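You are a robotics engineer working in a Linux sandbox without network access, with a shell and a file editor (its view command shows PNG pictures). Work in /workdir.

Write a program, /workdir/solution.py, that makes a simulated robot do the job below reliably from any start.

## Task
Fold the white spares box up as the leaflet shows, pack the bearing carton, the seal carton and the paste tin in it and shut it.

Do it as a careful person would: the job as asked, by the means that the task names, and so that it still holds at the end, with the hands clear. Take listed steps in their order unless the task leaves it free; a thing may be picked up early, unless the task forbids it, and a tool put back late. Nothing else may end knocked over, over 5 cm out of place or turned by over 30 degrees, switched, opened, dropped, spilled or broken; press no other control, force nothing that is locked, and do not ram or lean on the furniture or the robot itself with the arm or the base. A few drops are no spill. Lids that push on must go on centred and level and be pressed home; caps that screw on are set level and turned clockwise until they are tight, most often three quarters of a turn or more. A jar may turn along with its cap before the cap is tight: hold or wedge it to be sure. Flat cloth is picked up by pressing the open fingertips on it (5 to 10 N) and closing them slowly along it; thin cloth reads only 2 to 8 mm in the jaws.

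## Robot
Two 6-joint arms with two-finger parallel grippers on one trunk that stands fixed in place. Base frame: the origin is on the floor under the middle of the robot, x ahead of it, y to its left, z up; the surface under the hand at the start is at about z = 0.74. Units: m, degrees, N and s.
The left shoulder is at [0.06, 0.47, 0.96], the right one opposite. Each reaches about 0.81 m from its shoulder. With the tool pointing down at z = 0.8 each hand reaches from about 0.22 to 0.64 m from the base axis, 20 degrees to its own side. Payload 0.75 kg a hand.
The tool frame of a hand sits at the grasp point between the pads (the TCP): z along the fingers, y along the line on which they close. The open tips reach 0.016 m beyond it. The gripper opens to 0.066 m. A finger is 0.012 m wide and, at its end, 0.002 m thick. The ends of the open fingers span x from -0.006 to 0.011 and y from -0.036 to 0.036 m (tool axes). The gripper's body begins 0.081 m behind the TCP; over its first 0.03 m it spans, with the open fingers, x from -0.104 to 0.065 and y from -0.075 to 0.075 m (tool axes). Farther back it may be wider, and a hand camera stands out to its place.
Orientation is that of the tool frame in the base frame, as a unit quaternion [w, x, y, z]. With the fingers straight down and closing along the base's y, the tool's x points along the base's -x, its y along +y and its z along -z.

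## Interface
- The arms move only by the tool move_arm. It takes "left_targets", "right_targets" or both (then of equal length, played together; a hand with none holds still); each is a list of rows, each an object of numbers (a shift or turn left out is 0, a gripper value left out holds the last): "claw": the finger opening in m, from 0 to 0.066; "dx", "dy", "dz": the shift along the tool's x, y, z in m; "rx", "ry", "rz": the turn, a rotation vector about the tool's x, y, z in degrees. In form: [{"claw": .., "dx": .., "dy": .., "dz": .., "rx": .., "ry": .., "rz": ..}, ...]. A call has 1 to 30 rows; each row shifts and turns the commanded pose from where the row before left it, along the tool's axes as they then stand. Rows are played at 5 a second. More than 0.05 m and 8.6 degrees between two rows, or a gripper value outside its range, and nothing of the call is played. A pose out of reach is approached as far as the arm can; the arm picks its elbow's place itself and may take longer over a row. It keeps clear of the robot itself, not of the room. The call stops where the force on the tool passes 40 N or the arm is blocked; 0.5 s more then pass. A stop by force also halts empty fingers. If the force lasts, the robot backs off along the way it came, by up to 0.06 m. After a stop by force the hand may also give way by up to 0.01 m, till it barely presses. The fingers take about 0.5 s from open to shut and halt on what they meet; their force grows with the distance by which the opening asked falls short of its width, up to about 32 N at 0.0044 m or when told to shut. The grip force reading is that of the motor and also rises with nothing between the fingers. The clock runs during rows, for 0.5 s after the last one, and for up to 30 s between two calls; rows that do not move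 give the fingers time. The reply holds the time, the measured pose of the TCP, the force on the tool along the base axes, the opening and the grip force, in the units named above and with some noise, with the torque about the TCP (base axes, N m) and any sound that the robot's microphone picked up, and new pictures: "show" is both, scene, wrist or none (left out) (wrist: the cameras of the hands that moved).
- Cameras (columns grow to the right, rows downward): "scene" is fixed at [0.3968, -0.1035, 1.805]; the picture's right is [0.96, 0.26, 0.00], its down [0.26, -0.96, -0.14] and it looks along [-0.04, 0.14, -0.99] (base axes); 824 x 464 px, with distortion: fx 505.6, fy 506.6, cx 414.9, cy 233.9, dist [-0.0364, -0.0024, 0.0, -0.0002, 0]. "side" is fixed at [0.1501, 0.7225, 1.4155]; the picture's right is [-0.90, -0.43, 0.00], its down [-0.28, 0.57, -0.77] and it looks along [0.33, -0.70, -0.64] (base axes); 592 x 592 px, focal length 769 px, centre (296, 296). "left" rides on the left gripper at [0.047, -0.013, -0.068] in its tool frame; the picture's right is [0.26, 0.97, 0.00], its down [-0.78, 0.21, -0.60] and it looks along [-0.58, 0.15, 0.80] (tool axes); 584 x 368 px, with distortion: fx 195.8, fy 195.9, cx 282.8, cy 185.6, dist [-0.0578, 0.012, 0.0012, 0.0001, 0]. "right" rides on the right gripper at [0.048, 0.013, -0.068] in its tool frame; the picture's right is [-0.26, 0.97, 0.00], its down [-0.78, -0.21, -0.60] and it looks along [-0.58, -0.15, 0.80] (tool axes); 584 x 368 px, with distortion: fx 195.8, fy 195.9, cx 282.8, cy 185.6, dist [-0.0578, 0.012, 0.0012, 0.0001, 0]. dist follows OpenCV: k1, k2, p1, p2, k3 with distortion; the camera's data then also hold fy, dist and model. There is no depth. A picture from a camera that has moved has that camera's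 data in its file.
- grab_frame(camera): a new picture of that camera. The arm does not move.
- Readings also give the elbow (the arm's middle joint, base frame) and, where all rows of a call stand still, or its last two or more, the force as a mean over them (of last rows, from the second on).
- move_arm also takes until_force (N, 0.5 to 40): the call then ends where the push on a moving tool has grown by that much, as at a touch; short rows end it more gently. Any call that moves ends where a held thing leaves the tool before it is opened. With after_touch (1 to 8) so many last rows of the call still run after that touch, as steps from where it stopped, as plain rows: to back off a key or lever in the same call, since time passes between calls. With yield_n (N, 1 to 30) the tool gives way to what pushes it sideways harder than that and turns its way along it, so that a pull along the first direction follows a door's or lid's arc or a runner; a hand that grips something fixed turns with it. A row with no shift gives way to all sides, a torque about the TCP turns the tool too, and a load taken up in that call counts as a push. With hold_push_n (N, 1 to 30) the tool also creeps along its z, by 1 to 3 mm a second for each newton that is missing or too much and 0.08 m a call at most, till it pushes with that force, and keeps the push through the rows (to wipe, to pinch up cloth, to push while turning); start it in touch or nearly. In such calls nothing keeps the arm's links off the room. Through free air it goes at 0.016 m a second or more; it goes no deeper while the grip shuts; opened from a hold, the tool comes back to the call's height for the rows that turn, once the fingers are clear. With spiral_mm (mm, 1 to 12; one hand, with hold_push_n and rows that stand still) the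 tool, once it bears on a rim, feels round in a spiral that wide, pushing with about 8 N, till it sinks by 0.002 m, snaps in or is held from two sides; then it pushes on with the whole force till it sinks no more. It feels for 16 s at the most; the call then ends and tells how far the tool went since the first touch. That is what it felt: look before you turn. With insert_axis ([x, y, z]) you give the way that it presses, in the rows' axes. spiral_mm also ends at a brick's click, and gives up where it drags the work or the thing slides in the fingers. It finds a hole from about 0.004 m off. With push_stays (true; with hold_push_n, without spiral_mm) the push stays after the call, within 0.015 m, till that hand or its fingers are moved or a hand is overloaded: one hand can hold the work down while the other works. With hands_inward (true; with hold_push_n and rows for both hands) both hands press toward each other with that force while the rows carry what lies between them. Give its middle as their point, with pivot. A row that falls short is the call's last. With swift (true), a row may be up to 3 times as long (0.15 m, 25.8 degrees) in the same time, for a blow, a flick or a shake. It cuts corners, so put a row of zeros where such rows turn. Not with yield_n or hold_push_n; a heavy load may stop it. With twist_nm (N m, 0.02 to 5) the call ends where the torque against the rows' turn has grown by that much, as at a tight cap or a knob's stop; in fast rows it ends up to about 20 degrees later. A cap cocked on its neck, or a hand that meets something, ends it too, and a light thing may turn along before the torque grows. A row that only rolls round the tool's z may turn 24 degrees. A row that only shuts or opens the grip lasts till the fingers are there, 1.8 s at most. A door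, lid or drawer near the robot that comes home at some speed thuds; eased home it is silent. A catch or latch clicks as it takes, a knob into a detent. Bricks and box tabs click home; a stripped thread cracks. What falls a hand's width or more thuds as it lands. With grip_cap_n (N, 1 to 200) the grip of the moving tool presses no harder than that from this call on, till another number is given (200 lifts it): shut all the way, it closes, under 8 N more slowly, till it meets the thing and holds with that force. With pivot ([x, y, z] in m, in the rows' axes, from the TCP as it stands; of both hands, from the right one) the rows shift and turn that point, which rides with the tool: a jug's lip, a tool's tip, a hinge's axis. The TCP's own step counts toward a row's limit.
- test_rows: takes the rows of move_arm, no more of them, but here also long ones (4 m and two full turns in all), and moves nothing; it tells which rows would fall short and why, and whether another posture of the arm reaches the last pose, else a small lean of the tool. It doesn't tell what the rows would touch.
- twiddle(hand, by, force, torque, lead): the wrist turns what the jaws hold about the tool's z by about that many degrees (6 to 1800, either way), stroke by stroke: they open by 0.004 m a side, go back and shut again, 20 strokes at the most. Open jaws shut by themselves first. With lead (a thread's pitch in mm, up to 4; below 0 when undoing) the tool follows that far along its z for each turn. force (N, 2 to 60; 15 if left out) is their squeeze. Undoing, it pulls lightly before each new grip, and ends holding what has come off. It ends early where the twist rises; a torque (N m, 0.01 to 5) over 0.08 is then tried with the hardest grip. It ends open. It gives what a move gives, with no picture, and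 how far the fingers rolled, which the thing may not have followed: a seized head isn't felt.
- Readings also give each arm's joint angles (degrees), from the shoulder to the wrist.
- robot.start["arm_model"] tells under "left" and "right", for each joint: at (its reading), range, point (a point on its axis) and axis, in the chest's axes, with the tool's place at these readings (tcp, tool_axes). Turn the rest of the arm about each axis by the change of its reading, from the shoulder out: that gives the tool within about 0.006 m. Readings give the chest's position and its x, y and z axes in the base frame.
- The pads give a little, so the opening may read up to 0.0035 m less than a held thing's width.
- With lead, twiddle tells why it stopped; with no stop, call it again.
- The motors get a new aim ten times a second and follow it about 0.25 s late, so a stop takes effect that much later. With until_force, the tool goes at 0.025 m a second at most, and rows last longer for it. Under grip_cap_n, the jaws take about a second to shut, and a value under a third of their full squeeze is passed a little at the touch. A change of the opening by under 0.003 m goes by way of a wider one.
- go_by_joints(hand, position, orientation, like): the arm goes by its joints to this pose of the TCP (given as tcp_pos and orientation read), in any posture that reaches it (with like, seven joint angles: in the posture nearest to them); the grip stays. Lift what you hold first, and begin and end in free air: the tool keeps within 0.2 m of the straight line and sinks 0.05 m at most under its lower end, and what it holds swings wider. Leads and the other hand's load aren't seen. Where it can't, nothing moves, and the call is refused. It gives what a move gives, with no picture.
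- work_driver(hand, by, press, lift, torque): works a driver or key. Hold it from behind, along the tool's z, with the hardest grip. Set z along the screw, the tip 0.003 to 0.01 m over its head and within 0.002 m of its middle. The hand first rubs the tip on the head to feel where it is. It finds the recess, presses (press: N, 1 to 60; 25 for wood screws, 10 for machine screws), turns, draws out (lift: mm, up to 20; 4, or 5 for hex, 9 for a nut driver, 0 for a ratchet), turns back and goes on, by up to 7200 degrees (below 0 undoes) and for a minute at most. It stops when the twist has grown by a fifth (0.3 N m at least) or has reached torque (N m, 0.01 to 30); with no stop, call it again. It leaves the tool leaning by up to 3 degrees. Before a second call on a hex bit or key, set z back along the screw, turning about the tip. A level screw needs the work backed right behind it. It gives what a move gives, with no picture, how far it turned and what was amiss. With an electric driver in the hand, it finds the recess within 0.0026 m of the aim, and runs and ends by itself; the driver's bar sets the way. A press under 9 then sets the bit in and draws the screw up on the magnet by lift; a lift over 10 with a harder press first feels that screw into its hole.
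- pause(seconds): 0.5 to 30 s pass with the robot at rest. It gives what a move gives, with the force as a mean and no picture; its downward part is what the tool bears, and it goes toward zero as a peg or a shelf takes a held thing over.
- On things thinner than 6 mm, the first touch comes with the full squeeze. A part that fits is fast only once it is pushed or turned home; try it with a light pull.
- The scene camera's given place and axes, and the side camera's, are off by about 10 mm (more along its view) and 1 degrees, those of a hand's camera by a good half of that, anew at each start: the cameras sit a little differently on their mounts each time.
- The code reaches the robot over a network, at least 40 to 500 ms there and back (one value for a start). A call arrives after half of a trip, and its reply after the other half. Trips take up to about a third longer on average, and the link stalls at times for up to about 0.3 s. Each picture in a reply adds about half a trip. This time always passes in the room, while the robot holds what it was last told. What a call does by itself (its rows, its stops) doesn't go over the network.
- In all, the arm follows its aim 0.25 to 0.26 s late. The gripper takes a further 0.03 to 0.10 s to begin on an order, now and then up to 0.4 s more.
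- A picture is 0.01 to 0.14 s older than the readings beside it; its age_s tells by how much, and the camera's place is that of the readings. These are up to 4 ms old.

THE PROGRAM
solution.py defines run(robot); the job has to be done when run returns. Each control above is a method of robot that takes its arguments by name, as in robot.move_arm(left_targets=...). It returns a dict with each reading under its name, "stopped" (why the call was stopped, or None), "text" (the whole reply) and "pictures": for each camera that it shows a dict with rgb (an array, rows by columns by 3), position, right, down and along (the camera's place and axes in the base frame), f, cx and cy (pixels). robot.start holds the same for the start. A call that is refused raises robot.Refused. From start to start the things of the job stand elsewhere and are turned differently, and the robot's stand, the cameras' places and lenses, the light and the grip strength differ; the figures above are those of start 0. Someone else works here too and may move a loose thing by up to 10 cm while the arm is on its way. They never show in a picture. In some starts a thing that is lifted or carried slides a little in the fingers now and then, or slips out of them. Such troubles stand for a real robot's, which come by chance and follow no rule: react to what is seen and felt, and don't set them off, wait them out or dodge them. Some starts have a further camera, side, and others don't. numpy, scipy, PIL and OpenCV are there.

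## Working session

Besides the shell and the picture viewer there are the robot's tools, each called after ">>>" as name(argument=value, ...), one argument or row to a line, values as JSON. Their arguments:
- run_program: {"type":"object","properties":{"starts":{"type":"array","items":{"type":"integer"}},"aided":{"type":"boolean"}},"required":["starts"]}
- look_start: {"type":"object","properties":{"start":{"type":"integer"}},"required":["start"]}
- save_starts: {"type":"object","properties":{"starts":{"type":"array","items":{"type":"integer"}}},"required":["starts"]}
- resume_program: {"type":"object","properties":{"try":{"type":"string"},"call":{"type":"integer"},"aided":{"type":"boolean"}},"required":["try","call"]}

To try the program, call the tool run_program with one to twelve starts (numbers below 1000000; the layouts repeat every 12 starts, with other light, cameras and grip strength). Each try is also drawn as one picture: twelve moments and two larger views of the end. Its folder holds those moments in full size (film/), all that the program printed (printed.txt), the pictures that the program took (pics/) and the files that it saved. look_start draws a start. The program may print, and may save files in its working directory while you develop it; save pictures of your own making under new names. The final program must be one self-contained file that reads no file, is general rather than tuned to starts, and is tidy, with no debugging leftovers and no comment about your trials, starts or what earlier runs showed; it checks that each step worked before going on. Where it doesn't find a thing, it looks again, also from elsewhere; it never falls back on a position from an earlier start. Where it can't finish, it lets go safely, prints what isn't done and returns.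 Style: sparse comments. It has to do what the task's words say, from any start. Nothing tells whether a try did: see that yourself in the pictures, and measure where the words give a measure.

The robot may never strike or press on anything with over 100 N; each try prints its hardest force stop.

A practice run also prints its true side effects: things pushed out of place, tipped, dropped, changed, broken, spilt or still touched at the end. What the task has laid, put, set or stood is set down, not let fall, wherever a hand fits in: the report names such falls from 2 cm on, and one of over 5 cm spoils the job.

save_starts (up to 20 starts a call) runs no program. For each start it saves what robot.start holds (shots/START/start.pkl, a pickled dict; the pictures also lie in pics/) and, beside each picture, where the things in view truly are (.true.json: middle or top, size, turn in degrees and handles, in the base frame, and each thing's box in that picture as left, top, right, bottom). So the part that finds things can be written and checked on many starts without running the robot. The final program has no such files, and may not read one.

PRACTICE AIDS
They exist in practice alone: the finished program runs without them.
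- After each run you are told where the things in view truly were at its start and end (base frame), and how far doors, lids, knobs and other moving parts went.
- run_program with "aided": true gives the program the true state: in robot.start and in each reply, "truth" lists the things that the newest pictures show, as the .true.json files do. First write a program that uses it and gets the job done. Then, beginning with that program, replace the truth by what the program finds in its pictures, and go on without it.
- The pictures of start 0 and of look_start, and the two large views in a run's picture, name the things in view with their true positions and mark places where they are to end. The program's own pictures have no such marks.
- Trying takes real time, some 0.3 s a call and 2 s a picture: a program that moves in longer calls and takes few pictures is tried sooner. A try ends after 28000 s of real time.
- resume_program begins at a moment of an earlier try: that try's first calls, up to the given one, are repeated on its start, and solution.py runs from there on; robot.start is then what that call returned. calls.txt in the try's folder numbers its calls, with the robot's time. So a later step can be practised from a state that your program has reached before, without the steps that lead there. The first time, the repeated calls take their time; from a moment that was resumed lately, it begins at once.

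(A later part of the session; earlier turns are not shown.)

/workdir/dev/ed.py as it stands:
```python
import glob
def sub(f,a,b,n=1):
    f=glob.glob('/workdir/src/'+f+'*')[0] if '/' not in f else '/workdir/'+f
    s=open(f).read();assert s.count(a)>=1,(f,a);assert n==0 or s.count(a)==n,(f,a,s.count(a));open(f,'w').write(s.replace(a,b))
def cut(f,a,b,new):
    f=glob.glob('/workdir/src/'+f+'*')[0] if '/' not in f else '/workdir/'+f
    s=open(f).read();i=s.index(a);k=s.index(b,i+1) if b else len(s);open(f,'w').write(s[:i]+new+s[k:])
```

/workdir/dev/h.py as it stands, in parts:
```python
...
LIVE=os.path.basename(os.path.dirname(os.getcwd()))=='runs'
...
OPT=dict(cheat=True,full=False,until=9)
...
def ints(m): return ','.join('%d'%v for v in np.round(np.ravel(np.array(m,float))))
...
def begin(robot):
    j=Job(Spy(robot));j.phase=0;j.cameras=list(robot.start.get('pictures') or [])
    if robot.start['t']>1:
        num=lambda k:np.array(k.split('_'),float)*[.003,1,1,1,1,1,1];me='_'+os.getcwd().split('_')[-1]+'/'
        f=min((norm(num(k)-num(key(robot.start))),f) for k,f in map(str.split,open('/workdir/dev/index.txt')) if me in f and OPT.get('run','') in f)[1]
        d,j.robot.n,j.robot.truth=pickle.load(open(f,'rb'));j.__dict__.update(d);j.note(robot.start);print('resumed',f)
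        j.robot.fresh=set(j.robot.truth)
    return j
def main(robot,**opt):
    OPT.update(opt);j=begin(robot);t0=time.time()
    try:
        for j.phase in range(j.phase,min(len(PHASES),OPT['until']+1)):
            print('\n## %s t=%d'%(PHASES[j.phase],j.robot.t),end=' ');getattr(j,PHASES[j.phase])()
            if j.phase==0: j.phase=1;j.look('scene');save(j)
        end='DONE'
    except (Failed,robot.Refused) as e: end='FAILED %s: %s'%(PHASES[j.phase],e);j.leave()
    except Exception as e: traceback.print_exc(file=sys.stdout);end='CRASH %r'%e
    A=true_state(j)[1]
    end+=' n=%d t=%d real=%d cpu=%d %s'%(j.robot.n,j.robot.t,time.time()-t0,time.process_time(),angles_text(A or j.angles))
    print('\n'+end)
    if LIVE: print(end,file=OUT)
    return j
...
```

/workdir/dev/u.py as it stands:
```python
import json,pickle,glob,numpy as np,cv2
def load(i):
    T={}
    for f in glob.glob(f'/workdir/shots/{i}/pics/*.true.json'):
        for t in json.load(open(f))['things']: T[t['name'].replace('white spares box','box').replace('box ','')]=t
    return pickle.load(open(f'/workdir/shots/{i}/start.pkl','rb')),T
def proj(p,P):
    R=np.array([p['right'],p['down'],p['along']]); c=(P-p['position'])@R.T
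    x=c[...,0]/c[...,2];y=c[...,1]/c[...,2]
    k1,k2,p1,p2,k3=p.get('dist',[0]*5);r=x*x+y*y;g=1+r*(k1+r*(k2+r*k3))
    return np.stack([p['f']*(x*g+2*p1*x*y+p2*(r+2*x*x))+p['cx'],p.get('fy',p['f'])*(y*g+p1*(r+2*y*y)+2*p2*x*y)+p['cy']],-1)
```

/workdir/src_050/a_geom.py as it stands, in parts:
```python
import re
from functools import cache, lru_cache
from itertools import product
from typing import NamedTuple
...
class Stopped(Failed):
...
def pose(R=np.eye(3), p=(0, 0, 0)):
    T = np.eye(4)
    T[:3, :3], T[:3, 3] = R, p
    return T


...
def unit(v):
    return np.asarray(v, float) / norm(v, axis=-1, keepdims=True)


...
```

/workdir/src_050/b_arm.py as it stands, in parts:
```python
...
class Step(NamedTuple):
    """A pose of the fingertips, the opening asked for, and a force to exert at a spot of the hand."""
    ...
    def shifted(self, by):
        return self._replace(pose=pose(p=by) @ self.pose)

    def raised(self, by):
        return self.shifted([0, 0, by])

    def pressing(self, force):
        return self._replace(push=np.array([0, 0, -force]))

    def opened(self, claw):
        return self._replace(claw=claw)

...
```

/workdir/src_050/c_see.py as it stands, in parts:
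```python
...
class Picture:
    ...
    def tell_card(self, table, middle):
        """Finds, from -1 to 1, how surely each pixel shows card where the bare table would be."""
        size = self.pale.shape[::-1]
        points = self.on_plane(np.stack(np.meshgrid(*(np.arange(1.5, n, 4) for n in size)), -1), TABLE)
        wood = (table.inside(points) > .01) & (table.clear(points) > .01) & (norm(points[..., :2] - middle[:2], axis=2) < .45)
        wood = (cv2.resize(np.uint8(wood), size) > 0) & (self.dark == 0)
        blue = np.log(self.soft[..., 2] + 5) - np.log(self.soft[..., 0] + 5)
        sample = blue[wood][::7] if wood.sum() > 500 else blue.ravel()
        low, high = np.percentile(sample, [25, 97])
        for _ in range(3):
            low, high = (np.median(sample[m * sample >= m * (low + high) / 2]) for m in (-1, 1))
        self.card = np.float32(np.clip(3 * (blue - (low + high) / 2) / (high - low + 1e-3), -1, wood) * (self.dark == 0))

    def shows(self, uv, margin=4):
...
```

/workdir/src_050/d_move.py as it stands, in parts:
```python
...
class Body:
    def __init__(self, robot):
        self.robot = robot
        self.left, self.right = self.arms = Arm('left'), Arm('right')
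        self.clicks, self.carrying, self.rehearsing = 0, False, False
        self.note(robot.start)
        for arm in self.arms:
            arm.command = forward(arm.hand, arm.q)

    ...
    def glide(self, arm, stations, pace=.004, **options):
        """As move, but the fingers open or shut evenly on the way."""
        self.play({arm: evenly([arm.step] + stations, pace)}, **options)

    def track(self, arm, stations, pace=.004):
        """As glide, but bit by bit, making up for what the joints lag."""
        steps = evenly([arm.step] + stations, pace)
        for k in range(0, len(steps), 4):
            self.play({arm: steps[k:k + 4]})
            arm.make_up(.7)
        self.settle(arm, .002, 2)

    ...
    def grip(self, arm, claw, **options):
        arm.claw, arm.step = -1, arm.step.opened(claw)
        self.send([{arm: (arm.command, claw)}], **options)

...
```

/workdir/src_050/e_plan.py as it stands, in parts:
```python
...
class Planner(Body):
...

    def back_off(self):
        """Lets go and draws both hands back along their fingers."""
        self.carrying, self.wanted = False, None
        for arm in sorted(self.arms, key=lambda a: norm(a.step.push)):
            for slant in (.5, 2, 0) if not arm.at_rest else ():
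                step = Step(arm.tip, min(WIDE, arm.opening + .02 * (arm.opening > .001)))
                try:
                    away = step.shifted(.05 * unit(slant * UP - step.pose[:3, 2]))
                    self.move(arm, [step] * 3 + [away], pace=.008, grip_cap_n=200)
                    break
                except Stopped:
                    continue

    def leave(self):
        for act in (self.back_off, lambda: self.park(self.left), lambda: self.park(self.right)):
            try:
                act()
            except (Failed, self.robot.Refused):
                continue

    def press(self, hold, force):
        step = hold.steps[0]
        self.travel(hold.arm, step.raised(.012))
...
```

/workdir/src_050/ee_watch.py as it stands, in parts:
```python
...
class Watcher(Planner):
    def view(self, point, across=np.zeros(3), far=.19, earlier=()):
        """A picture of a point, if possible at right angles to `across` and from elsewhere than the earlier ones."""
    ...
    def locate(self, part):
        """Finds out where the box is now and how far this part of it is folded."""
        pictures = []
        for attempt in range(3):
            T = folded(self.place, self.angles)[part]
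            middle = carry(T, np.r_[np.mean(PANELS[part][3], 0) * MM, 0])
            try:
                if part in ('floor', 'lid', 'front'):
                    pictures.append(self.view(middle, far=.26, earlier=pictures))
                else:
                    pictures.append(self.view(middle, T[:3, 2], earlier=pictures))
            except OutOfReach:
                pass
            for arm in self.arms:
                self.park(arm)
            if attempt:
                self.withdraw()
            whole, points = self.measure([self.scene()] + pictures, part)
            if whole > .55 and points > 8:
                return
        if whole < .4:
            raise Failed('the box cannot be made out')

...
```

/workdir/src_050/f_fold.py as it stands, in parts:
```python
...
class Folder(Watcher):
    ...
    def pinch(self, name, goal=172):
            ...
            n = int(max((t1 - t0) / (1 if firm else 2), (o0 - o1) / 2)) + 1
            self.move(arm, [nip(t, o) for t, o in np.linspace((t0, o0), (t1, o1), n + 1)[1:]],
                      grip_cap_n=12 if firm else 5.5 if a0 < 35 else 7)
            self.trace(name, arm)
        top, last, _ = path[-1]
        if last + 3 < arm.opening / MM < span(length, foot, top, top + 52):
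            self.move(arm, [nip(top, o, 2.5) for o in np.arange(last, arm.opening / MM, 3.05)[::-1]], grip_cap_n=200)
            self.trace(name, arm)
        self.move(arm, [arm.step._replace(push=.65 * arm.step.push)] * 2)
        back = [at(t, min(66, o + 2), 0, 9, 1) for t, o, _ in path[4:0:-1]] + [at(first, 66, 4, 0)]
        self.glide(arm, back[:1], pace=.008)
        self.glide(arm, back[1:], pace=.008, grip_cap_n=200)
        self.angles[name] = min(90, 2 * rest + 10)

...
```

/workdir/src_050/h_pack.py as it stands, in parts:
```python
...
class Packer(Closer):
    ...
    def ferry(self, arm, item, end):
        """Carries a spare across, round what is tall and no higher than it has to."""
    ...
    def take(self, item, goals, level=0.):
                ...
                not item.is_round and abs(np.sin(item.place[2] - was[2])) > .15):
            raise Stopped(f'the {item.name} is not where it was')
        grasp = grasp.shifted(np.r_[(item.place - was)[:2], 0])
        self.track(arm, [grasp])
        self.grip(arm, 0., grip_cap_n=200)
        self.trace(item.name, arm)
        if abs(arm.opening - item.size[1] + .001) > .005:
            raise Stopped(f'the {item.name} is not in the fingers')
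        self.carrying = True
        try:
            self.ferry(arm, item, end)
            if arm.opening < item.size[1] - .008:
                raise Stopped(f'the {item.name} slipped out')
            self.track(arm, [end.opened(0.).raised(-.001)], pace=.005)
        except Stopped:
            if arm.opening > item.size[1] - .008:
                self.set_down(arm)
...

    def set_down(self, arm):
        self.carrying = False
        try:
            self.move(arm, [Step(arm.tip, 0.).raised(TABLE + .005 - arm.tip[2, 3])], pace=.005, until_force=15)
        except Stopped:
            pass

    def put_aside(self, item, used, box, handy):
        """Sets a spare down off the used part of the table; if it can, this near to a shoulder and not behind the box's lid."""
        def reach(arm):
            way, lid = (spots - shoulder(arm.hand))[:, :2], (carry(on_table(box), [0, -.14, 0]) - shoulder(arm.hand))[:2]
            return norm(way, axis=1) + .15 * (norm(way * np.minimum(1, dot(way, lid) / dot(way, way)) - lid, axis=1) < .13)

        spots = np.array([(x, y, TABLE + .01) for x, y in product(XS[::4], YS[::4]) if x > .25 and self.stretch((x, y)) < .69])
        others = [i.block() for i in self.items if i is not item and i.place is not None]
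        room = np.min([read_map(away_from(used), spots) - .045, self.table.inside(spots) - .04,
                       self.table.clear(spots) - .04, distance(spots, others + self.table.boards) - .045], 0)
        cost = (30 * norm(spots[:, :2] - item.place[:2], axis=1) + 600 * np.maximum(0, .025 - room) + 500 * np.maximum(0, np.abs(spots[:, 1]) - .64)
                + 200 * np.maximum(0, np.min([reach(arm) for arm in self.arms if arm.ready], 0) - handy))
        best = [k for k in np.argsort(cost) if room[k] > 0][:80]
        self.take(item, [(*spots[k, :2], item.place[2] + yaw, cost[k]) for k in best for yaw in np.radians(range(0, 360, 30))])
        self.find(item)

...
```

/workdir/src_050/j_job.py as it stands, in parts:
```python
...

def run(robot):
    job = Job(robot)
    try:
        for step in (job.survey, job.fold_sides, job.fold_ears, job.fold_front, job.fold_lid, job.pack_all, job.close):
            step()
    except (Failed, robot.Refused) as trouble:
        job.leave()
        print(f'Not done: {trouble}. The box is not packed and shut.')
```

View /workdir/my/a.png

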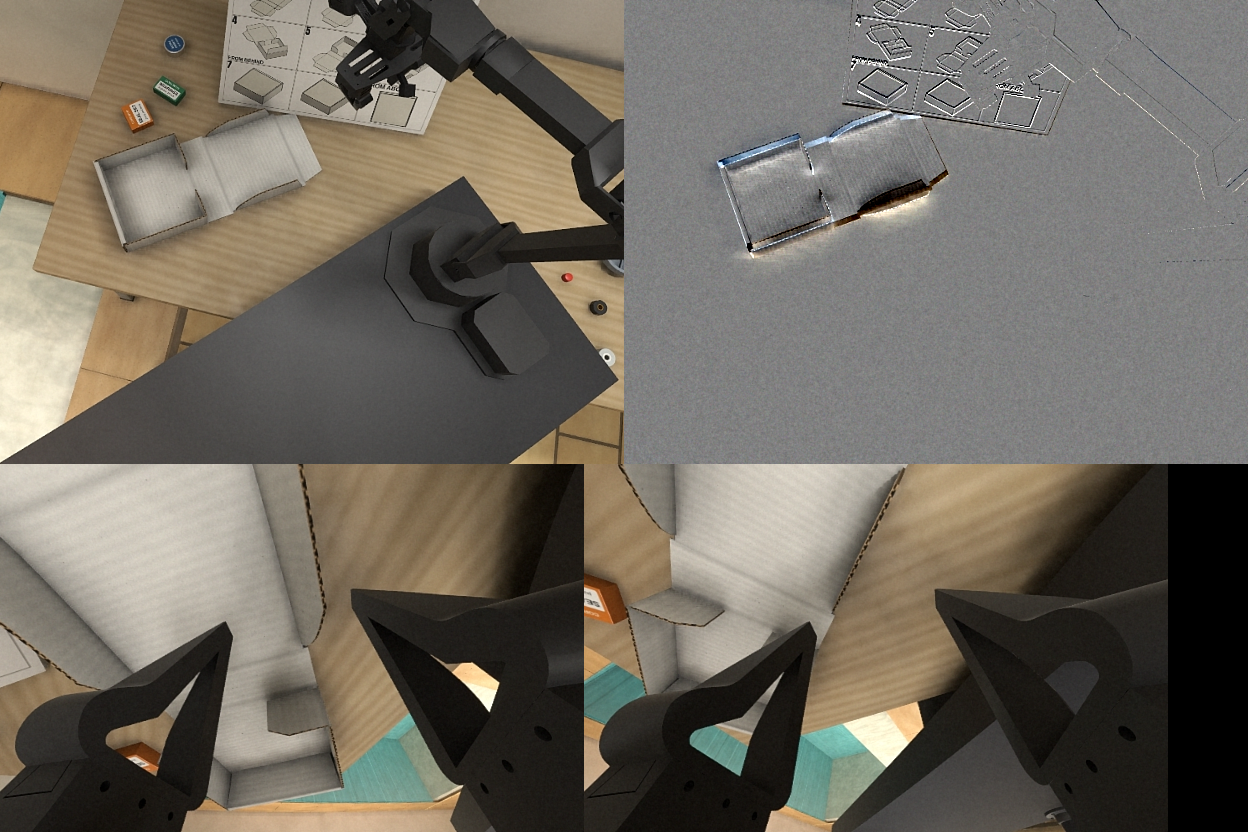

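```bash
cd /workdir; dev/py - <<'EOF'
from ed import *
sub('f_','''        self.move(arm, [arm.step._replace(push=.65 * arm.step.push)] * 2)
        back = [at(t, min(66, o + 2), 0, 9, 1) for t, o, _ in path[4:0:-1]] + [at(first, 66, 4, 0)]
        self.glide(arm, back[:1], pace=.008)
        self.glide(arm, back[1:], pace=.008, grip_cap_n=200)''','''        force = 9 - np.clip(norm(arm.force) - 27, 0, 6)
        self.move(arm, [arm.step._replace(push=.65 * arm.step.push)] * 2)
        back = [at(t, min(66, o + 2), 0, force, force / 3 - 2) for t, o, _ in path[4:0:-1]] + [at(first, 66, 4, 0)]
        self.glide(arm, back[:1], pace=.008)
        self.glide(arm, back[1:], pace=.008, grip_cap_n=200)''')
sub('f_','''        for _ in range(3):
            if norm(arm.force) < 30 and arm.tip[2, 3] > step.pose[2, 3] - .005:
                self.move(arm, [arm.step._replace(push=arm.step.push - 3 * UP)] * 3)
                self.trace('top', arm, full=True)''','''        while norm(arm.force) < 29 and force < 34 and arm.tip[2, 3] > step.pose[2, 3] - .005:
            force += 3
            self.move(arm, [step.pressing(force)] * 3)
            self.trace('top', arm, full=True)''')
sub('e_p','''        self.carrying, self.wanted = False, None
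        for arm in sorted''','''        if self.carrying:
            self.set_down(self.carrying)
        self.wanted = None
        for arm in sorted''')
sub('e_p','''    def back_off(self):''','''    def set_down(self, arm):
        self.carrying = None
        if arm.opening > .015:
            with suppress(Stopped):
                self.move(arm, [Step(arm.tip, 0.).raised(TABLE + .005 - arm.tip[2, 3])], pace=.005, until_force=15)

    def back_off(self):''')
sub('e_p','''                try:
                    away = step.shifted(.05 * unit(slant * UP - step.pose[:3, 2]))
                    self.move(arm, [step] * 3 + [away], pace=.008, grip_cap_n=200)
                    break
                except Stopped:
                    continue
''','''                away = step.shifted(.05 * unit(slant * UP - step.pose[:3, 2]))
                with suppress(Stopped):
                    self.move(arm, [step] * 3 + [away], pace=.008, grip_cap_n=200)
                    break
''')
sub('e_p','''            try:
                act()
            except (Failed, self.robot.Refused):
                continue
''','''            with suppress(Failed, self.robot.Refused):
                act()
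''')
cut('h_p','        self.carrying = True','    def put_aside','''        self.carrying = arm
        try:
            self.ferry(arm, item, end)
            if arm.opening < item.size[1] - .008:
                raise Stopped(f'the {item.name} slipped out')
            self.track(arm, [end.opened(0.).raised(-.001)], pace=.005)
        except Stopped:
            item.place = np.r_[arm.tip[:2, 3], 0]
            raise
        self.trace(item.name, arm)
        self.carrying, self.wanted, item.place = None, None, goal
        self.grip(arm, end.claw)
        self.move(arm, [end.raised(.08)], pace=.008)

''')
sub('d_m','self.clicks, self.carrying, self.rehearsing = 0, False, False','self.clicks, self.carrying, self.rehearsing = 0, None, False')
sub('a_g','import re\n','import re\nfrom contextlib import suppress\n')
sub('ee_','''            try:
                if part in ('floor', 'lid', 'front'):
                    pictures.append(self.view(middle, far=.26, earlier=pictures))
                else:
                    pictures.append(self.view(middle, T[:3, 2], earlier=pictures))
            except OutOfReach:
                pass
''','''            with suppress(OutOfReach):
                if part in ('floor', 'lid', 'front'):
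                    pictures.append(self.view(middle, far=.26, earlier=pictures))
                else:
                    pictures.append(self.view(middle, T[:3, 2], earlier=pictures))
''')
cut('j_','def run(robot)',None,'''def run(robot):
    job = Job(robot)
    steps = {'finding the things': job.survey, 'folding the sides up': job.fold_sides, 'turning the ears in': job.fold_ears,
             'locking the front wall': job.fold_front, 'folding the lid': job.fold_lid, 'packing the spares': job.pack_all,
             'shutting the box': job.close}
    for k, step in enumerate(steps.values()):
        try:
            step()
        except (Failed, robot.Refused, ValueError, cv2.error) as trouble:
            job.leave()
            print(f'Not done: {", ".join(list(steps)[k:])}. Reason: {trouble}.')
            return
''')
sub('dev/h.py','''def main(robot,**opt):
    OPT.update(opt);j=begin(robot);t0=time.time()''','''def inject(j,plan):
    """own fault injection: plan = {method: {nth call: shift of the believed place | share of the way at which to let go}}"""
    for fn,at in plan.items():
        def wrap_(fn=fn,at=at,old=getattr(Job,fn),n=[0]):
            def g(j,*a,**k):
                if j.rehearsing: return old(j,*a,**k)
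                n[0]+=1
                if n[0] in at and fn!='ferry': print('\\n!INJECT',fn,at[n[0]]);j.place=j.place+np.array(at[n[0]])*[1e-3,1e-3,.01745]
                elif n[0] in at:
                    def move(arm,steps,**o):
                        del j.move;c=int(len(steps)*at[n[0]]);j.move(arm,steps[:c],**o);print('\\n!INJECT drop',ints(arm.tip[:3,3]*1e3))
                        j.grip(arm,WIDE);j.grip(arm,0.);raise Stopped('injected')
                    j.move=move
                return old(j,*a,**k)
            setattr(Job,fn,g)
        wrap_()
def main(robot,**opt):
    OPT.update(opt);j=begin(robot);t0=time.time()
    if LIVE: inject(j,OPT.get('faults',{}).get(int(os.getcwd().split('start')[-1]),{}))''')
EOF
cat > solution.py <<'EOF'
import sys; sys.path.insert(0,'/workdir/dev')
import h
def run(robot): h.main(robot,cheat=False,full=False,faults={
 72:dict(study={1:(50,-70,8)},ferry={1:.5,3:.75,5:.9}),
 73:dict(study={2:(-20,25,0)},ferry={1:.72,3:.3,5:.6}),
 74:dict(pinch={1:(60,50,-10)},ferry={1:.62,3:.82,5:.7}),
 75:dict(stroke={1:(-30,-70,5)},shut={1:(20,50,5)},ferry={2:.68,4:.78}),
 80:dict(study={1:(-10,-40,-5)},ferry={1:.5,3:.5,7:.6}),
 77:dict(fold_ear={2:(30,-40,0)},slide={2:(20,60,10)},roll_front={1:(-25,30,0)},ferry={1:.55,3:.8})})
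EOF
dev/py dev/dry.py 045_start14/0077 | tail -1
```

```text
DONE n=733 t=1481 real=52 cpu=52 Sn88 Sf88 Efn93 Eff93 Ebn93 Ebf93 F90 T90 I90 B90 L90 Wn95 Wf95 K88
```

>>> run_program(
  starts=[72,73,74,75,77,80],
  aided=true,
)

```text
start 72: the program ran to its end; ended at 2005 s after 1065 calls; force stops 1, the hardest at 40 N; side effects: spares paste was dropped, not set down; paste tin was let fall 7 cm into its place; picture: runs/051_start72/film.png
truly, at the start (base frame, m): white spares box middle [0.364, -0.027, 0.741], turned 179.0 degrees; bearing carton middle [0.414, 0.277, 0.749], turned -27.0 degrees; white spares box inside top [0.364, -0.029, 0.743], turned 179.0 degrees; seal carton middle [0.561, 0.343, 0.749], turned -151.0 degrees; paste tin middle [0.335, 0.239, 0.749], turned -33.0 degrees; white spares box right side middle [0.252, -0.025, 0.741], turned to 0.0 degrees (shut 90.0, open 0.0); white spares box right front ear middle [0.254, 0.083, 0.741], turned to -0.0 degrees (shut 90.0, open 0.0); white spares box front wall middle [0.366, 0.08, 0.741], turned to -0.0 degrees (shut 90.0, open 0.0); white spares box wall top middle [0.367, 0.109, 0.741], turned to -0.0 degrees (shut 90.0, open 0.0); white spares box right back ear middle [0.25, -0.131, 0.741], turned to 0.0 degrees (shut 90.0, open 0.0); white spares box back wall middle [0.362, -0.134, 0.741], turned to -0.0 degrees (shut 90.0, open 0.0); white spares box inner wall middle [0.368, 0.138, 0.741], turned to -0.0 degrees (shut 90.0, open 0.0); white spares box left side middle [0.476, -0.029, 0.741], turned to 0.0 degrees (shut 90.0, open 0.0); white spares box left front ear middle [0.478, 0.078, 0.741], turned to -0.0 degrees (shut 90.0, open 0.0); white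 spares box left back ear middle [0.474, -0.136, 0.741], turned to 0.0 degrees (shut 90.0, open 0.0); white spares box right lid wing middle [0.258, -0.237, 0.741], turned to 0.0 degrees (shut 90.0, open 0.0)
truly, at the end (base frame, m): white spares box middle [0.412, 0.002, 0.741], turned -178.0 degrees; bearing carton middle [0.414, 0.277, 0.749], turned -27.0 degrees; white spares box inside top [0.412, 0.001, 0.743], turned -178.0 degrees; seal carton middle [0.561, 0.343, 0.749], turned -151.0 degrees; paste tin middle [0.356, 0.026, 0.752], turned -59.0 degrees; push cap middle [0.35, -0.555, 0.746], turned -90.0 degrees; push cap middle [0.44, -0.555, 0.746], turned -90.0 degrees; white spares box lid flap middle [0.416, -0.141, 0.936], turned to 60.5 degrees (shut 90.0, open 0.0); axle nut middle [0.395, -0.615, 0.747], turned -90.0 degrees; bumper roller middle [0.305, -0.63, 0.749], turned -90.0 degrees; white spares box lid middle [0.416, -0.138, 0.848], turned to 37.4 degrees (shut 90.0, open 0.0); white spares box right lid wing middle [0.335, -0.122, 0.856], turned to 94.7 degrees (shut 90.0, open 0.0); sealed bearing middle [0.395, -0.69, 0.744], turned -90.0 degrees; drive wheel middle [0.51, -0.65, 0.761], turned -90.0 degrees; axle spacer middle [0.305, -0.705, 0.744], turned -90.0 degrees; white spares box left lid wing middle [0.497, -0.117, 0.856], turned to 91.0 degrees (shut 90.0, open 0.0)
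truly, parts that move: white spares box right side turns from 90 (shut) to 0 (open) degrees: 0 at the start, 0 to 161.7 on the way, 89 at the end; white spares box right front ear turns from 90 (shut) to 0 (open) degrees: -0 at the start, -78.9 to 164.8 on the way, 89.6 at the end; white spares box front wall turns from 90 (shut) to 0 (open) degrees: -0 at the start, -5 to 90.6 on the way, 89.5 at the end; white spares box wall top turns from 90 (shut) to 0 (open) degrees: -0 at the start, -0.4 to 86.6 on the way, 85.1 at the end; white spares box right back ear turns from 90 (shut) to 0 (open) degrees: 0 at the start, -78.9 to 166.1 on the way, 90.6 at the end; white spares box back wall turns from 90 (shut) to 0 (open) degrees: -0 at the start, -1.3 to 84.7 on the way, 38.5 at the end; white spares box inner wall turns from 90 (shut) to 0 (open) degrees: -0 at the start, -0.2 to 122.2 on the way, 94 at the end; white spares box left side turns from 90 (shut) to 0 (open) degrees: 0 at the start, 0 to 160.8 on the way, 88.9 at the end
FAILED pack_all: the paste tin is nowhere to be seen n=1065 t=2005 real=1231 cpu=101 Sn89 Sf89 Efn90 Eff90 Ebn91 Ebf90 F90 T85 I94 B38 L37 Wn95 Wf91 K60

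start 73: the program ran to its end; ended at 1851 s after 1012 calls; force stops 1, the hardest at 40 N; side effects: spares paste was dropped, not set down; paste tin was let fall 7 cm into its place; picture: runs/051_start73/film.png
truly, at the start (base frame, m): white spares box middle [0.471, -0.048, 0.741], turned 180.0 degrees; bearing carton middle [0.398, 0.26, 0.749], turned -40.0 degrees; white spares box inside top [0.471, -0.05, 0.743], turned 180.0 degrees; seal carton middle [0.528, 0.232, 0.749], turned -94.0 degrees; paste tin middle [0.629, 0.236, 0.749], turned 45.0 degrees; white spares box right side middle [0.359, -0.047, 0.741], turned to 0.0 degrees (shut 90.0, open 0.0); white spares box right back ear middle [0.358, -0.154, 0.741], turned to 0.0 degrees (shut 90.0, open 0.0); white spares box right front ear middle [0.36, 0.06, 0.741], turned to -0.0 degrees (shut 90.0, open 0.0); white spares box back wall middle [0.47, -0.155, 0.741], turned to -0.0 degrees (shut 90.0, open 0.0); white spares box right lid wing middle [0.368, -0.26, 0.741], turned to 0.0 degrees (shut 90.0, open 0.0); white spares box inner wall middle [0.472, 0.116, 0.741], turned to -0.0 degrees (shut 90.0, open 0.0); white spares box front wall middle [0.472, 0.059, 0.741], turned to -0.0 degrees (shut 90.0, open 0.0); white spares box wall top middle [0.472, 0.088, 0.741], turned to -0.0 degrees (shut 90.0, open 0.0); white spares box lid middle [0.469, -0.257, 0.741], turned to 0.0 degrees (shut 90.0, open 0.0); white spares box left side middle [0.583, -0.049, 0.741], turned to 0.0 degrees (shut 90.0, open 0.0); white spares box left back ear middle [0.582, -0.156, 0.741], turned to 0.0 degrees (shut 90.0, open 0.0)
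truly, at the end (base frame, m): white spares box middle [0.418, 0.017, 0.741], turned -178.0 degrees; bearing carton middle [0.398, 0.26, 0.749], turned -40.0 degrees; white spares box inside top [0.418, 0.015, 0.743], turned -178.0 degrees; seal carton middle [0.528, 0.232, 0.749], turned -94.0 degrees; paste tin middle [0.452, 0.055, 0.752], turned 158.0 degrees; push cap middle [0.4, -0.555, 0.746], turned -90.0 degrees; bumper roller middle [0.355, -0.63, 0.749], turned -90.0 degrees; push cap middle [0.49, -0.555, 0.746], turned -90.0 degrees; white spares box lid flap middle [0.424, -0.116, 0.939], turned to 60.3 degrees (shut 90.0, open 0.0); axle nut middle [0.445, -0.615, 0.747], turned -90.0 degrees; white spares box lid middle [0.424, -0.117, 0.851], turned to 37.5 degrees (shut 90.0, open 0.0); white spares box right lid wing middle [0.342, -0.102, 0.858], turned to 91.7 degrees (shut 90.0, open 0.0); axle spacer middle [0.355, -0.705, 0.744], turned -90.0 degrees; sealed bearing middle [0.445, -0.69, 0.744], turned -90.0 degrees; drive wheel middle [0.56, -0.65, 0.761], turned -90.0 degrees; white spares box left lid wing middle [0.504, -0.095, 0.858], turned to 91.3 degrees (shut 90.0, open 0.0)
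truly, parts that move: white spares box right side turns from 90 (shut) to 0 (open) degrees: 0 at the start, 0 to 161.5 on the way, 89.2 at the end; white spares box right back ear turns from 90 (shut) to 0 (open) degrees: 0 at the start, -78.9 to 165.3 on the way, 89.9 at the end; white spares box right front ear turns from 90 (shut) to 0 (open) degrees: -0 at the start, -78.9 to 165.3 on the way, 89.6 at the end; white spares box back wall turns from 90 (shut) to 0 (open) degrees: -0 at the start, -1.4 to 87.2 on the way, 41.5 at the end; white spares box right lid wing turns from 90 (shut) to 0 (open) degrees: 0 at the start, 0 to 167 on the way, 91.7 at the end; white spares box inner wall turns from 90 (shut) to 0 (open) degrees: -0 at the start, -0 to 110 on the way, 89.1 at the end; white spares box front wall turns from 90 (shut) to 0 (open) degrees: -0 at the start, -4.7 to 90.6 on the way, 89.4 at the end; white spares box wall top turns from 90 (shut) to 0 (open) degrees: -0 at the start, -0.5 to 90.6 on the way, 90.1 at the end
FAILED pack_all: the paste tin is nowhere to be seen n=1012 t=1850 real=1133 cpu=90 Sn89 Sf89 Efn90 Eff90 Ebn90 Ebf89 F89 T90 I89 B42 L38 Wn92 Wf91 K60

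start 74: the program ran to its end; ended at 1969 s after 968 calls; force stops 0; side effects: spares paste was dropped, not set down; paste tin was let fall 7 cm into its place; picture: runs/051_start74/film.png
truly, at the start (base frame, m): white spares box middle [0.374, -0.029, 0.741], turned -174.0 degrees; bearing carton middle [0.389, 0.273, 0.749], turned 165.0 degrees; white spares box inside top [0.374, -0.031, 0.743], turned -174.0 degrees; seal carton middle [0.638, 0.282, 0.749], turned 22.0 degrees; paste tin middle [0.286, 0.217, 0.749], turned -175.0 degrees; white spares box right side middle [0.262, -0.04, 0.741], turned to 0.0 degrees (shut 90.0, open 0.0); white spares box back wall middle [0.385, -0.136, 0.741], turned to -0.0 degrees (shut 90.0, open 0.0); white spares box front wall middle [0.363, 0.077, 0.741], turned to -0.0 degrees (shut 90.0, open 0.0); white spares box right back ear middle [0.273, -0.147, 0.741], turned to 0.0 degrees (shut 90.0, open 0.0); white spares box left side middle [0.485, -0.018, 0.741], turned to 0.0 degrees (shut 90.0, open 0.0); white spares box wall top middle [0.36, 0.106, 0.741], turned to -0.0 degrees (shut 90.0, open 0.0); white spares box right front ear middle [0.252, 0.067, 0.741], turned to -0.0 degrees (shut 90.0, open 0.0); white spares box left back ear middle [0.496, -0.124, 0.741], turned to 0.0 degrees (shut 90.0, open 0.0); white spares box inner wall middle [0.358, 0.135, 0.741], turned to -0.0 degrees (shut 90.0, open 0.0); white spares box left front ear middle [0.475, 0.089, 0.741], turned to -0.0 degrees (shut 90.0, open 0.0); white spares box lid middle [0.395, -0.238, 0.741], turned to 0.0 degrees (shut 90.0, open 0.0)
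truly, at the end (base frame, m): white spares box middle [0.416, -0.001, 0.741], turned -178.0 degrees; bearing carton middle [0.389, 0.273, 0.749], turned 165.0 degrees; white spares box inside top [0.416, -0.003, 0.743], turned -178.0 degrees; seal carton middle [0.638, 0.282, 0.749], turned 22.0 degrees; paste tin middle [0.274, 0.042, 0.749], turned -101.0 degrees; push cap middle [0.35, -0.555, 0.746], turned -90.0 degrees; push cap middle [0.44, -0.555, 0.746], turned -90.0 degrees; axle nut middle [0.395, -0.615, 0.747], turned -90.0 degrees; bumper roller middle [0.305, -0.63, 0.749], turned -90.0 degrees; white spares box lid flap middle [0.421, -0.128, 0.942], turned to 55.7 degrees (shut 90.0, open 0.0); white spares box lid middle [0.421, -0.132, 0.852], turned to 38.7 degrees (shut 90.0, open 0.0); white spares box right lid wing middle [0.339, -0.116, 0.858], turned to 90.8 degrees (shut 90.0, open 0.0); sealed bearing middle [0.395, -0.69, 0.744], turned -90.0 degrees; drive wheel middle [0.51, -0.65, 0.761], turned -90.0 degrees; axle spacer middle [0.305, -0.705, 0.744], turned -90.0 degrees; white spares box left lid wing middle [0.502, -0.11, 0.858], turned to 91.0 degrees (shut 90.0, open 0.0)
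truly, parts that move: white spares box right side turns from 90 (shut) to 0 (open) degrees: 0 at the start, 0 to 161.5 on the way, 89.6 at the end; white spares box back wall turns from 90 (shut) to 0 (open) degrees: -0 at the start, -1 to 89.5 on the way, 42.7 at the end; white spares box front wall turns from 90 (shut) to 0 (open) degrees: -0 at the start, -3.9 to 90.6 on the way, 89.4 at the end; white spares box right back ear turns from 90 (shut) to 0 (open) degrees: 0 at the start, -78.8 to 165.1 on the way, 90.3 at the end; white spares box left side turns from 90 (shut) to 0 (open) degrees: 0 at the start, 0 to 161.4 on the way, 90.8 at the end; white spares box wall top turns from 90 (shut) to 0 (open) degrees: -0 at the start, -0.5 to 90.5 on the way, 89.2 at the end; white spares box right front ear turns from 90 (shut) to 0 (open) degrees: -0 at the start, -78 to 165.9 on the way, 89.6 at the end; white spares box left back ear turns from 90 (shut) to 0 (open) degrees: 0 at the start, -78.7 to 165.9 on the way, 90.7 at the end
FAILED pack_all: the paste tin is nowhere to be seen n=968 t=1968 real=1212 cpu=89 Sn90 Sf91 Efn90 Eff90 Ebn90 Ebf91 F89 T89 I90 B43 L39 Wn91 Wf91 K56

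start 75: the program ran to its end; ended at 1853 s after 880 calls; force stops 0; side effects: spares paste was dropped, not set down; paste tin was let fall 7 cm into its place; picture: runs/051_start75/film.png
truly, at the start (base frame, m): white spares box middle [0.447, -0.062, 0.741], turned 164.0 degrees; bearing carton middle [0.562, 0.274, 0.749], turned 118.0 degrees; white spares box inside top [0.446, -0.064, 0.743], turned 164.0 degrees; seal carton middle [0.468, 0.205, 0.749], turned 175.0 degrees; paste tin middle [0.324, 0.279, 0.749], turned 82.0 degrees; white spares box right side middle [0.339, -0.031, 0.741], turned to 0.0 degrees (shut 90.0, open 0.0); white spares box right back ear middle [0.309, -0.133, 0.741], turned to 0.0 degrees (shut 90.0, open 0.0); white spares box back wall middle [0.416, -0.165, 0.741], turned to -0.0 degrees (shut 90.0, open 0.0); white spares box right front ear middle [0.37, 0.073, 0.741], turned to -0.0 degrees (shut 90.0, open 0.0); white spares box right lid wing middle [0.289, -0.237, 0.741], turned to 0.0 degrees (shut 90.0, open 0.0); white spares box front wall middle [0.477, 0.041, 0.741], turned to -0.0 degrees (shut 90.0, open 0.0); white spares box lid middle [0.387, -0.263, 0.741], turned to 0.0 degrees (shut 90.0, open 0.0); white spares box wall top middle [0.485, 0.068, 0.741], turned to -0.0 degrees (shut 90.0, open 0.0); white spares box left side middle [0.554, -0.094, 0.741], turned to 0.0 degrees (shut 90.0, open 0.0); white spares box left back ear middle [0.524, -0.196, 0.741], turned to 0.0 degrees (shut 90.0, open 0.0); white spares box inner wall middle [0.493, 0.096, 0.741], turned to -0.0 degrees (shut 90.0, open 0.0)
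truly, at the end (base frame, m): white spares box middle [0.416, -0.014, 0.741], turned -178.0 degrees; bearing carton middle [0.562, 0.274, 0.749], turned 118.0 degrees; white spares box inside top [0.416, -0.015, 0.743], turned -178.0 degrees; seal carton middle [0.467, 0.265, 0.749], turned 175.0 degrees; paste tin middle [0.387, 0.017, 0.752], turned -2.0 degrees; push cap middle [0.4, -0.505, 0.746], turned -90.0 degrees; bumper roller middle [0.355, -0.58, 0.749], turned -90.0 degrees; axle nut middle [0.445, -0.565, 0.747], turned -90.0 degrees; push cap middle [0.49, -0.505, 0.746], turned -90.0 degrees; white spares box lid flap middle [0.419, -0.143, 0.938], turned to 62.9 degrees (shut 90.0, open 0.0); axle spacer middle [0.355, -0.655, 0.744], turned -90.0 degrees; sealed bearing middle [0.445, -0.64, 0.744], turned -90.0 degrees; white spares box lid middle [0.419, -0.147, 0.851], turned to 39.0 degrees (shut 90.0, open 0.0); white spares box right lid wing middle [0.337, -0.13, 0.857], turned to 91.8 degrees (shut 90.0, open 0.0); drive wheel middle [0.56, -0.6, 0.761], turned -90.0 degrees; white spares box left lid wing middle [0.5, -0.126, 0.857], turned to 91.0 degrees (shut 90.0, open 0.0)
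truly, parts that move: white spares box right side turns from 90 (shut) to 0 (open) degrees: 0 at the start, 0 to 160.6 on the way, 89.1 at the end; white spares box right back ear turns from 90 (shut) to 0 (open) degrees: 0 at the start, -76.3 to 165.5 on the way, 90.3 at the end; white spares box back wall turns from 90 (shut) to 0 (open) degrees: -0 at the start, -1.4 to 85.4 on the way, 41.1 at the end; white spares box right front ear turns from 90 (shut) to 0 (open) degrees: -0 at the start, -76.3 to 166.3 on the way, 89.6 at the end; white spares box right lid wing turns from 90 (shut) to 0 (open) degrees: 0 at the start, 0 to 166.1 on the way, 91.8 at the end; white spares box front wall turns from 90 (shut) to 0 (open) degrees: -0 at the start, -1.5 to 90.6 on the way, 89.4 at the end; white spares box lid turns from 90 (shut) to 0 (open) degrees: 0 at the start, -0.4 to 78.5 on the way, 39 at the end; white spares box wall top turns from 90 (shut) to 0 (open) degrees: -0 at the start, -0.6 to 88.3 on the way, 86.6 at the end
FAILED pack_all: the paste tin is nowhere to be seen n=880 t=1853 real=1130 cpu=88 Sn89 Sf89 Efn90 Eff90 Ebn90 Ebf90 F89 T87 I93 B41 L39 Wn92 Wf91 K63

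start 77: the program ran to its end; ended at 1920 s after 959 calls; force stops 1, the hardest at 40 N; side effects: none; picture: runs/051_start77/film.png
truly, at the start (base frame, m): white spares box middle [0.406, 0.002, 0.741], turned -156.0 degrees; bearing carton middle [0.323, 0.289, 0.749], turned -151.0 degrees; white spares box inside top [0.407, 0.001, 0.743], turned -156.0 degrees; seal carton middle [0.601, 0.276, 0.749], turned -10.0 degrees; paste tin middle [0.501, 0.266, 0.749], turned -122.0 degrees; white spares box right side middle [0.303, -0.043, 0.741], turned to 0.0 degrees (shut 90.0, open 0.0); white spares box right front ear middle [0.26, 0.056, 0.741], turned to -0.0 degrees (shut 90.0, open 0.0); white spares box right back ear middle [0.346, -0.14, 0.741], turned to 0.0 degrees (shut 90.0, open 0.0); white spares box front wall middle [0.363, 0.101, 0.741], turned to -0.0 degrees (shut 90.0, open 0.0); white spares box wall top middle [0.352, 0.127, 0.741], turned to -0.0 degrees (shut 90.0, open 0.0); white spares box back wall middle [0.449, -0.096, 0.741], turned to -0.0 degrees (shut 90.0, open 0.0); white spares box inner wall middle [0.34, 0.153, 0.741], turned to -0.0 degrees (shut 90.0, open 0.0); white spares box right lid wing middle [0.398, -0.233, 0.741], turned to 0.0 degrees (shut 90.0, open 0.0); white spares box left side middle [0.509, 0.047, 0.741], turned to 0.0 degrees (shut 90.0, open 0.0); white spares box left front ear middle [0.466, 0.146, 0.741], turned to -0.0 degrees (shut 90.0, open 0.0); white spares box lid middle [0.49, -0.19, 0.741], turned to 0.0 degrees (shut 90.0, open 0.0)
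truly, at the end (base frame, m): white spares box middle [0.411, 0.006, 0.741], turned -179.0 degrees; bearing carton middle [0.323, 0.289, 0.749], turned -151.0 degrees; white spares box inside top [0.411, 0.004, 0.743], turned -179.0 degrees; seal carton middle [0.601, 0.276, 0.749], turned -10.0 degrees; paste tin middle [0.605, 0.044, 0.762], turned 128.0 degrees; push cap middle [0.4, -0.505, 0.746], turned -90.0 degrees; bumper roller middle [0.355, -0.58, 0.749], turned -90.0 degrees; axle nut middle [0.445, -0.565, 0.747], turned -90.0 degrees; push cap middle [0.49, -0.505, 0.746], turned -90.0 degrees; white spares box lid flap middle [0.413, -0.122, 0.939], turned to 62.1 degrees (shut 90.0, open 0.0); axle spacer middle [0.355, -0.655, 0.744], turned -90.0 degrees; sealed bearing middle [0.445, -0.64, 0.744], turned -90.0 degrees; white spares box lid middle [0.414, -0.126, 0.851], turned to 38.2 degrees (shut 90.0, open 0.0); white spares box right lid wing middle [0.333, -0.109, 0.858], turned to 95.5 degrees (shut 90.0, open 0.0); drive wheel middle [0.56, -0.6, 0.761], turned -90.0 degrees; white spares box left lid wing middle [0.495, -0.106, 0.858], turned to 91.7 degrees (shut 90.0, open 0.0)
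truly, parts that move: white spares box right side turns from 90 (shut) to 0 (open) degrees: 0 at the start, 0 to 162.1 on the way, 89.2 at the end; white spares box right front ear turns from 90 (shut) to 0 (open) degrees: -0 at the start, -78.6 to 165.4 on the way, 89.6 at the end; white spares box right back ear turns from 90 (shut) to 0 (open) degrees: 0 at the start, -78.9 to 165 on the way, 91.4 at the end; white spares box front wall turns from 90 (shut) to 0 (open) degrees: -0 at the start, -5.1 to 90.6 on the way, 89.4 at the end; white spares box wall top turns from 90 (shut) to 0 (open) degrees: -0 at the start, -0.4 to 89.1 on the way, 87.2 at the end; white spares box back wall turns from 90 (shut) to 0 (open) degrees: -0 at the start, -1.5 to 89.9 on the way, 42.2 at the end; white spares box inner wall turns from 90 (shut) to 0 (open) degrees: -0 at the start, -0 to 120.2 on the way, 92 at the end; white spares box right lid wing turns from 90 (shut) to 0 (open) degrees: 0 at the start, 0 to 166 on the way, 95.5 at the end
FAILED pack_all: the paste tin is nowhere to be seen n=959 t=1919 real=1185 cpu=88 Sn89 Sf89 Efn90 Eff90 Ebn91 Ebf90 F89 T87 I92 B42 L38 Wn96 Wf92 K62

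start 80: the program ran to its end; ended at 2787 s after 1388 calls; force stops 0; side effects: none; picture: runs/051_start80/film.png
truly, at the start (base frame, m): white spares box middle [0.392, -0.271, 0.741], turned 146.0 degrees; bearing carton middle [0.469, 0.014, 0.749], turned -126.0 degrees; white spares box inside top [0.391, -0.273, 0.743], turned 146.0 degrees; seal carton middle [0.519, -0.046, 0.749], turned -6.0 degrees; paste tin middle [0.382, -0.023, 0.749], turned 176.0 degrees; white spares box back wall middle [0.332, -0.36, 0.741], turned to -0.0 degrees (shut 90.0, open 0.0); white spares box left back ear middle [0.425, -0.422, 0.741], turned to 0.0 degrees (shut 90.0, open 0.0); box leaflet middle [0.504, -0.549, 0.873], turned -131.0 degrees; white spares box left side middle [0.485, -0.334, 0.741], turned to 0.0 degrees (shut 90.0, open 0.0); white spares box right front ear middle [0.359, -0.119, 0.741], turned to -0.0 degrees (shut 90.0, open 0.0); white spares box lid middle [0.275, -0.445, 0.741], turned to 0.0 degrees (shut 90.0, open 0.0); white spares box right back ear middle [0.24, -0.297, 0.741], turned to 0.0 degrees (shut 90.0, open 0.0); white spares box right side middle [0.299, -0.209, 0.741], turned to 0.0 degrees (shut 90.0, open 0.0); white spares box left lid wing middle [0.358, -0.504, 0.741], turned to 0.0 degrees (shut 90.0, open 0.0); white spares box front wall middle [0.452, -0.182, 0.741], turned to -0.0 degrees (shut 90.0, open 0.0); white spares box left front ear middle [0.545, -0.245, 0.741], turned to -0.0 degrees (shut 90.0, open 0.0)
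truly, at the end (base frame, m): white spares box middle [0.43, -0.103, 0.741], turned 169.0 degrees; bearing carton middle [0.47, -0.081, 0.752], turned 169.0 degrees; white spares box inside top [0.43, -0.105, 0.743], turned 169.0 degrees; seal carton middle [0.394, -0.075, 0.752], turned 170.0 degrees; paste tin middle [0.427, -0.132, 0.752], turned -81.0 degrees; box leaflet middle [0.511, -0.554, 0.873], turned -132.0 degrees; white spares box back wall middle [0.415, -0.184, 0.767], turned to 87.7 degrees (shut 90.0, open 0.0); white spares box right back ear middle [0.359, -0.169, 0.767], turned to 90.2 degrees (shut 90.0, open 0.0); white spares box left back ear middle [0.473, -0.191, 0.767], turned to 90.1 degrees (shut 90.0, open 0.0); white spares box lid middle [0.429, -0.11, 0.789], turned to 94.7 degrees (shut 90.0, open 0.0); white spares box right lid wing middle [0.35, -0.093, 0.769], turned to 92.1 degrees (shut 90.0, open 0.0); white spares box right side middle [0.345, -0.087, 0.767], turned to 89.7 degrees (shut 90.0, open 0.0)
truly, parts that move: white spares box back wall turns from 90 (shut) to 0 (open) degrees: -0 at the start, -1.4 to 90.5 on the way, 87.7 at the end; white spares box left back ear turns from 90 (shut) to 0 (open) degrees: 0 at the start, -77.2 to 166.3 on the way, 90.1 at the end; white spares box left side turns from 90 (shut) to 0 (open) degrees: 0 at the start, 0 to 160.9 on the way, 89.7 at the end; white spares box right front ear turns from 90 (shut) to 0 (open) degrees: -0 at the start, -72.6 to 165.1 on the way, 89.6 at the end; white spares box lid turns from 90 (shut) to 0 (open) degrees: 0 at the start, -0.4 to 94.7 on the way, 94.7 at the end; white spares box right back ear turns from 90 (shut) to 0 (open) degrees: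 0 at the start, -73 to 167.6 on the way, 90.2 at the end; white spares box right side turns from 90 (shut) to 0 (open) degrees: 0 at the start, 0 to 160 on the way, 89.7 at the end; white spares box left lid wing turns from 90 (shut) to 0 (open) degrees: 0 at the start, 0 to 167.9 on the way, 94.1 at the end
DONE n=1388 t=2787 real=1702 cpu=154 Sn90 Sf90 Efn90 Eff90 Ebn90 Ebf90 F89 T90 I89 B88 L95 Wn92 Wf94 K85
```

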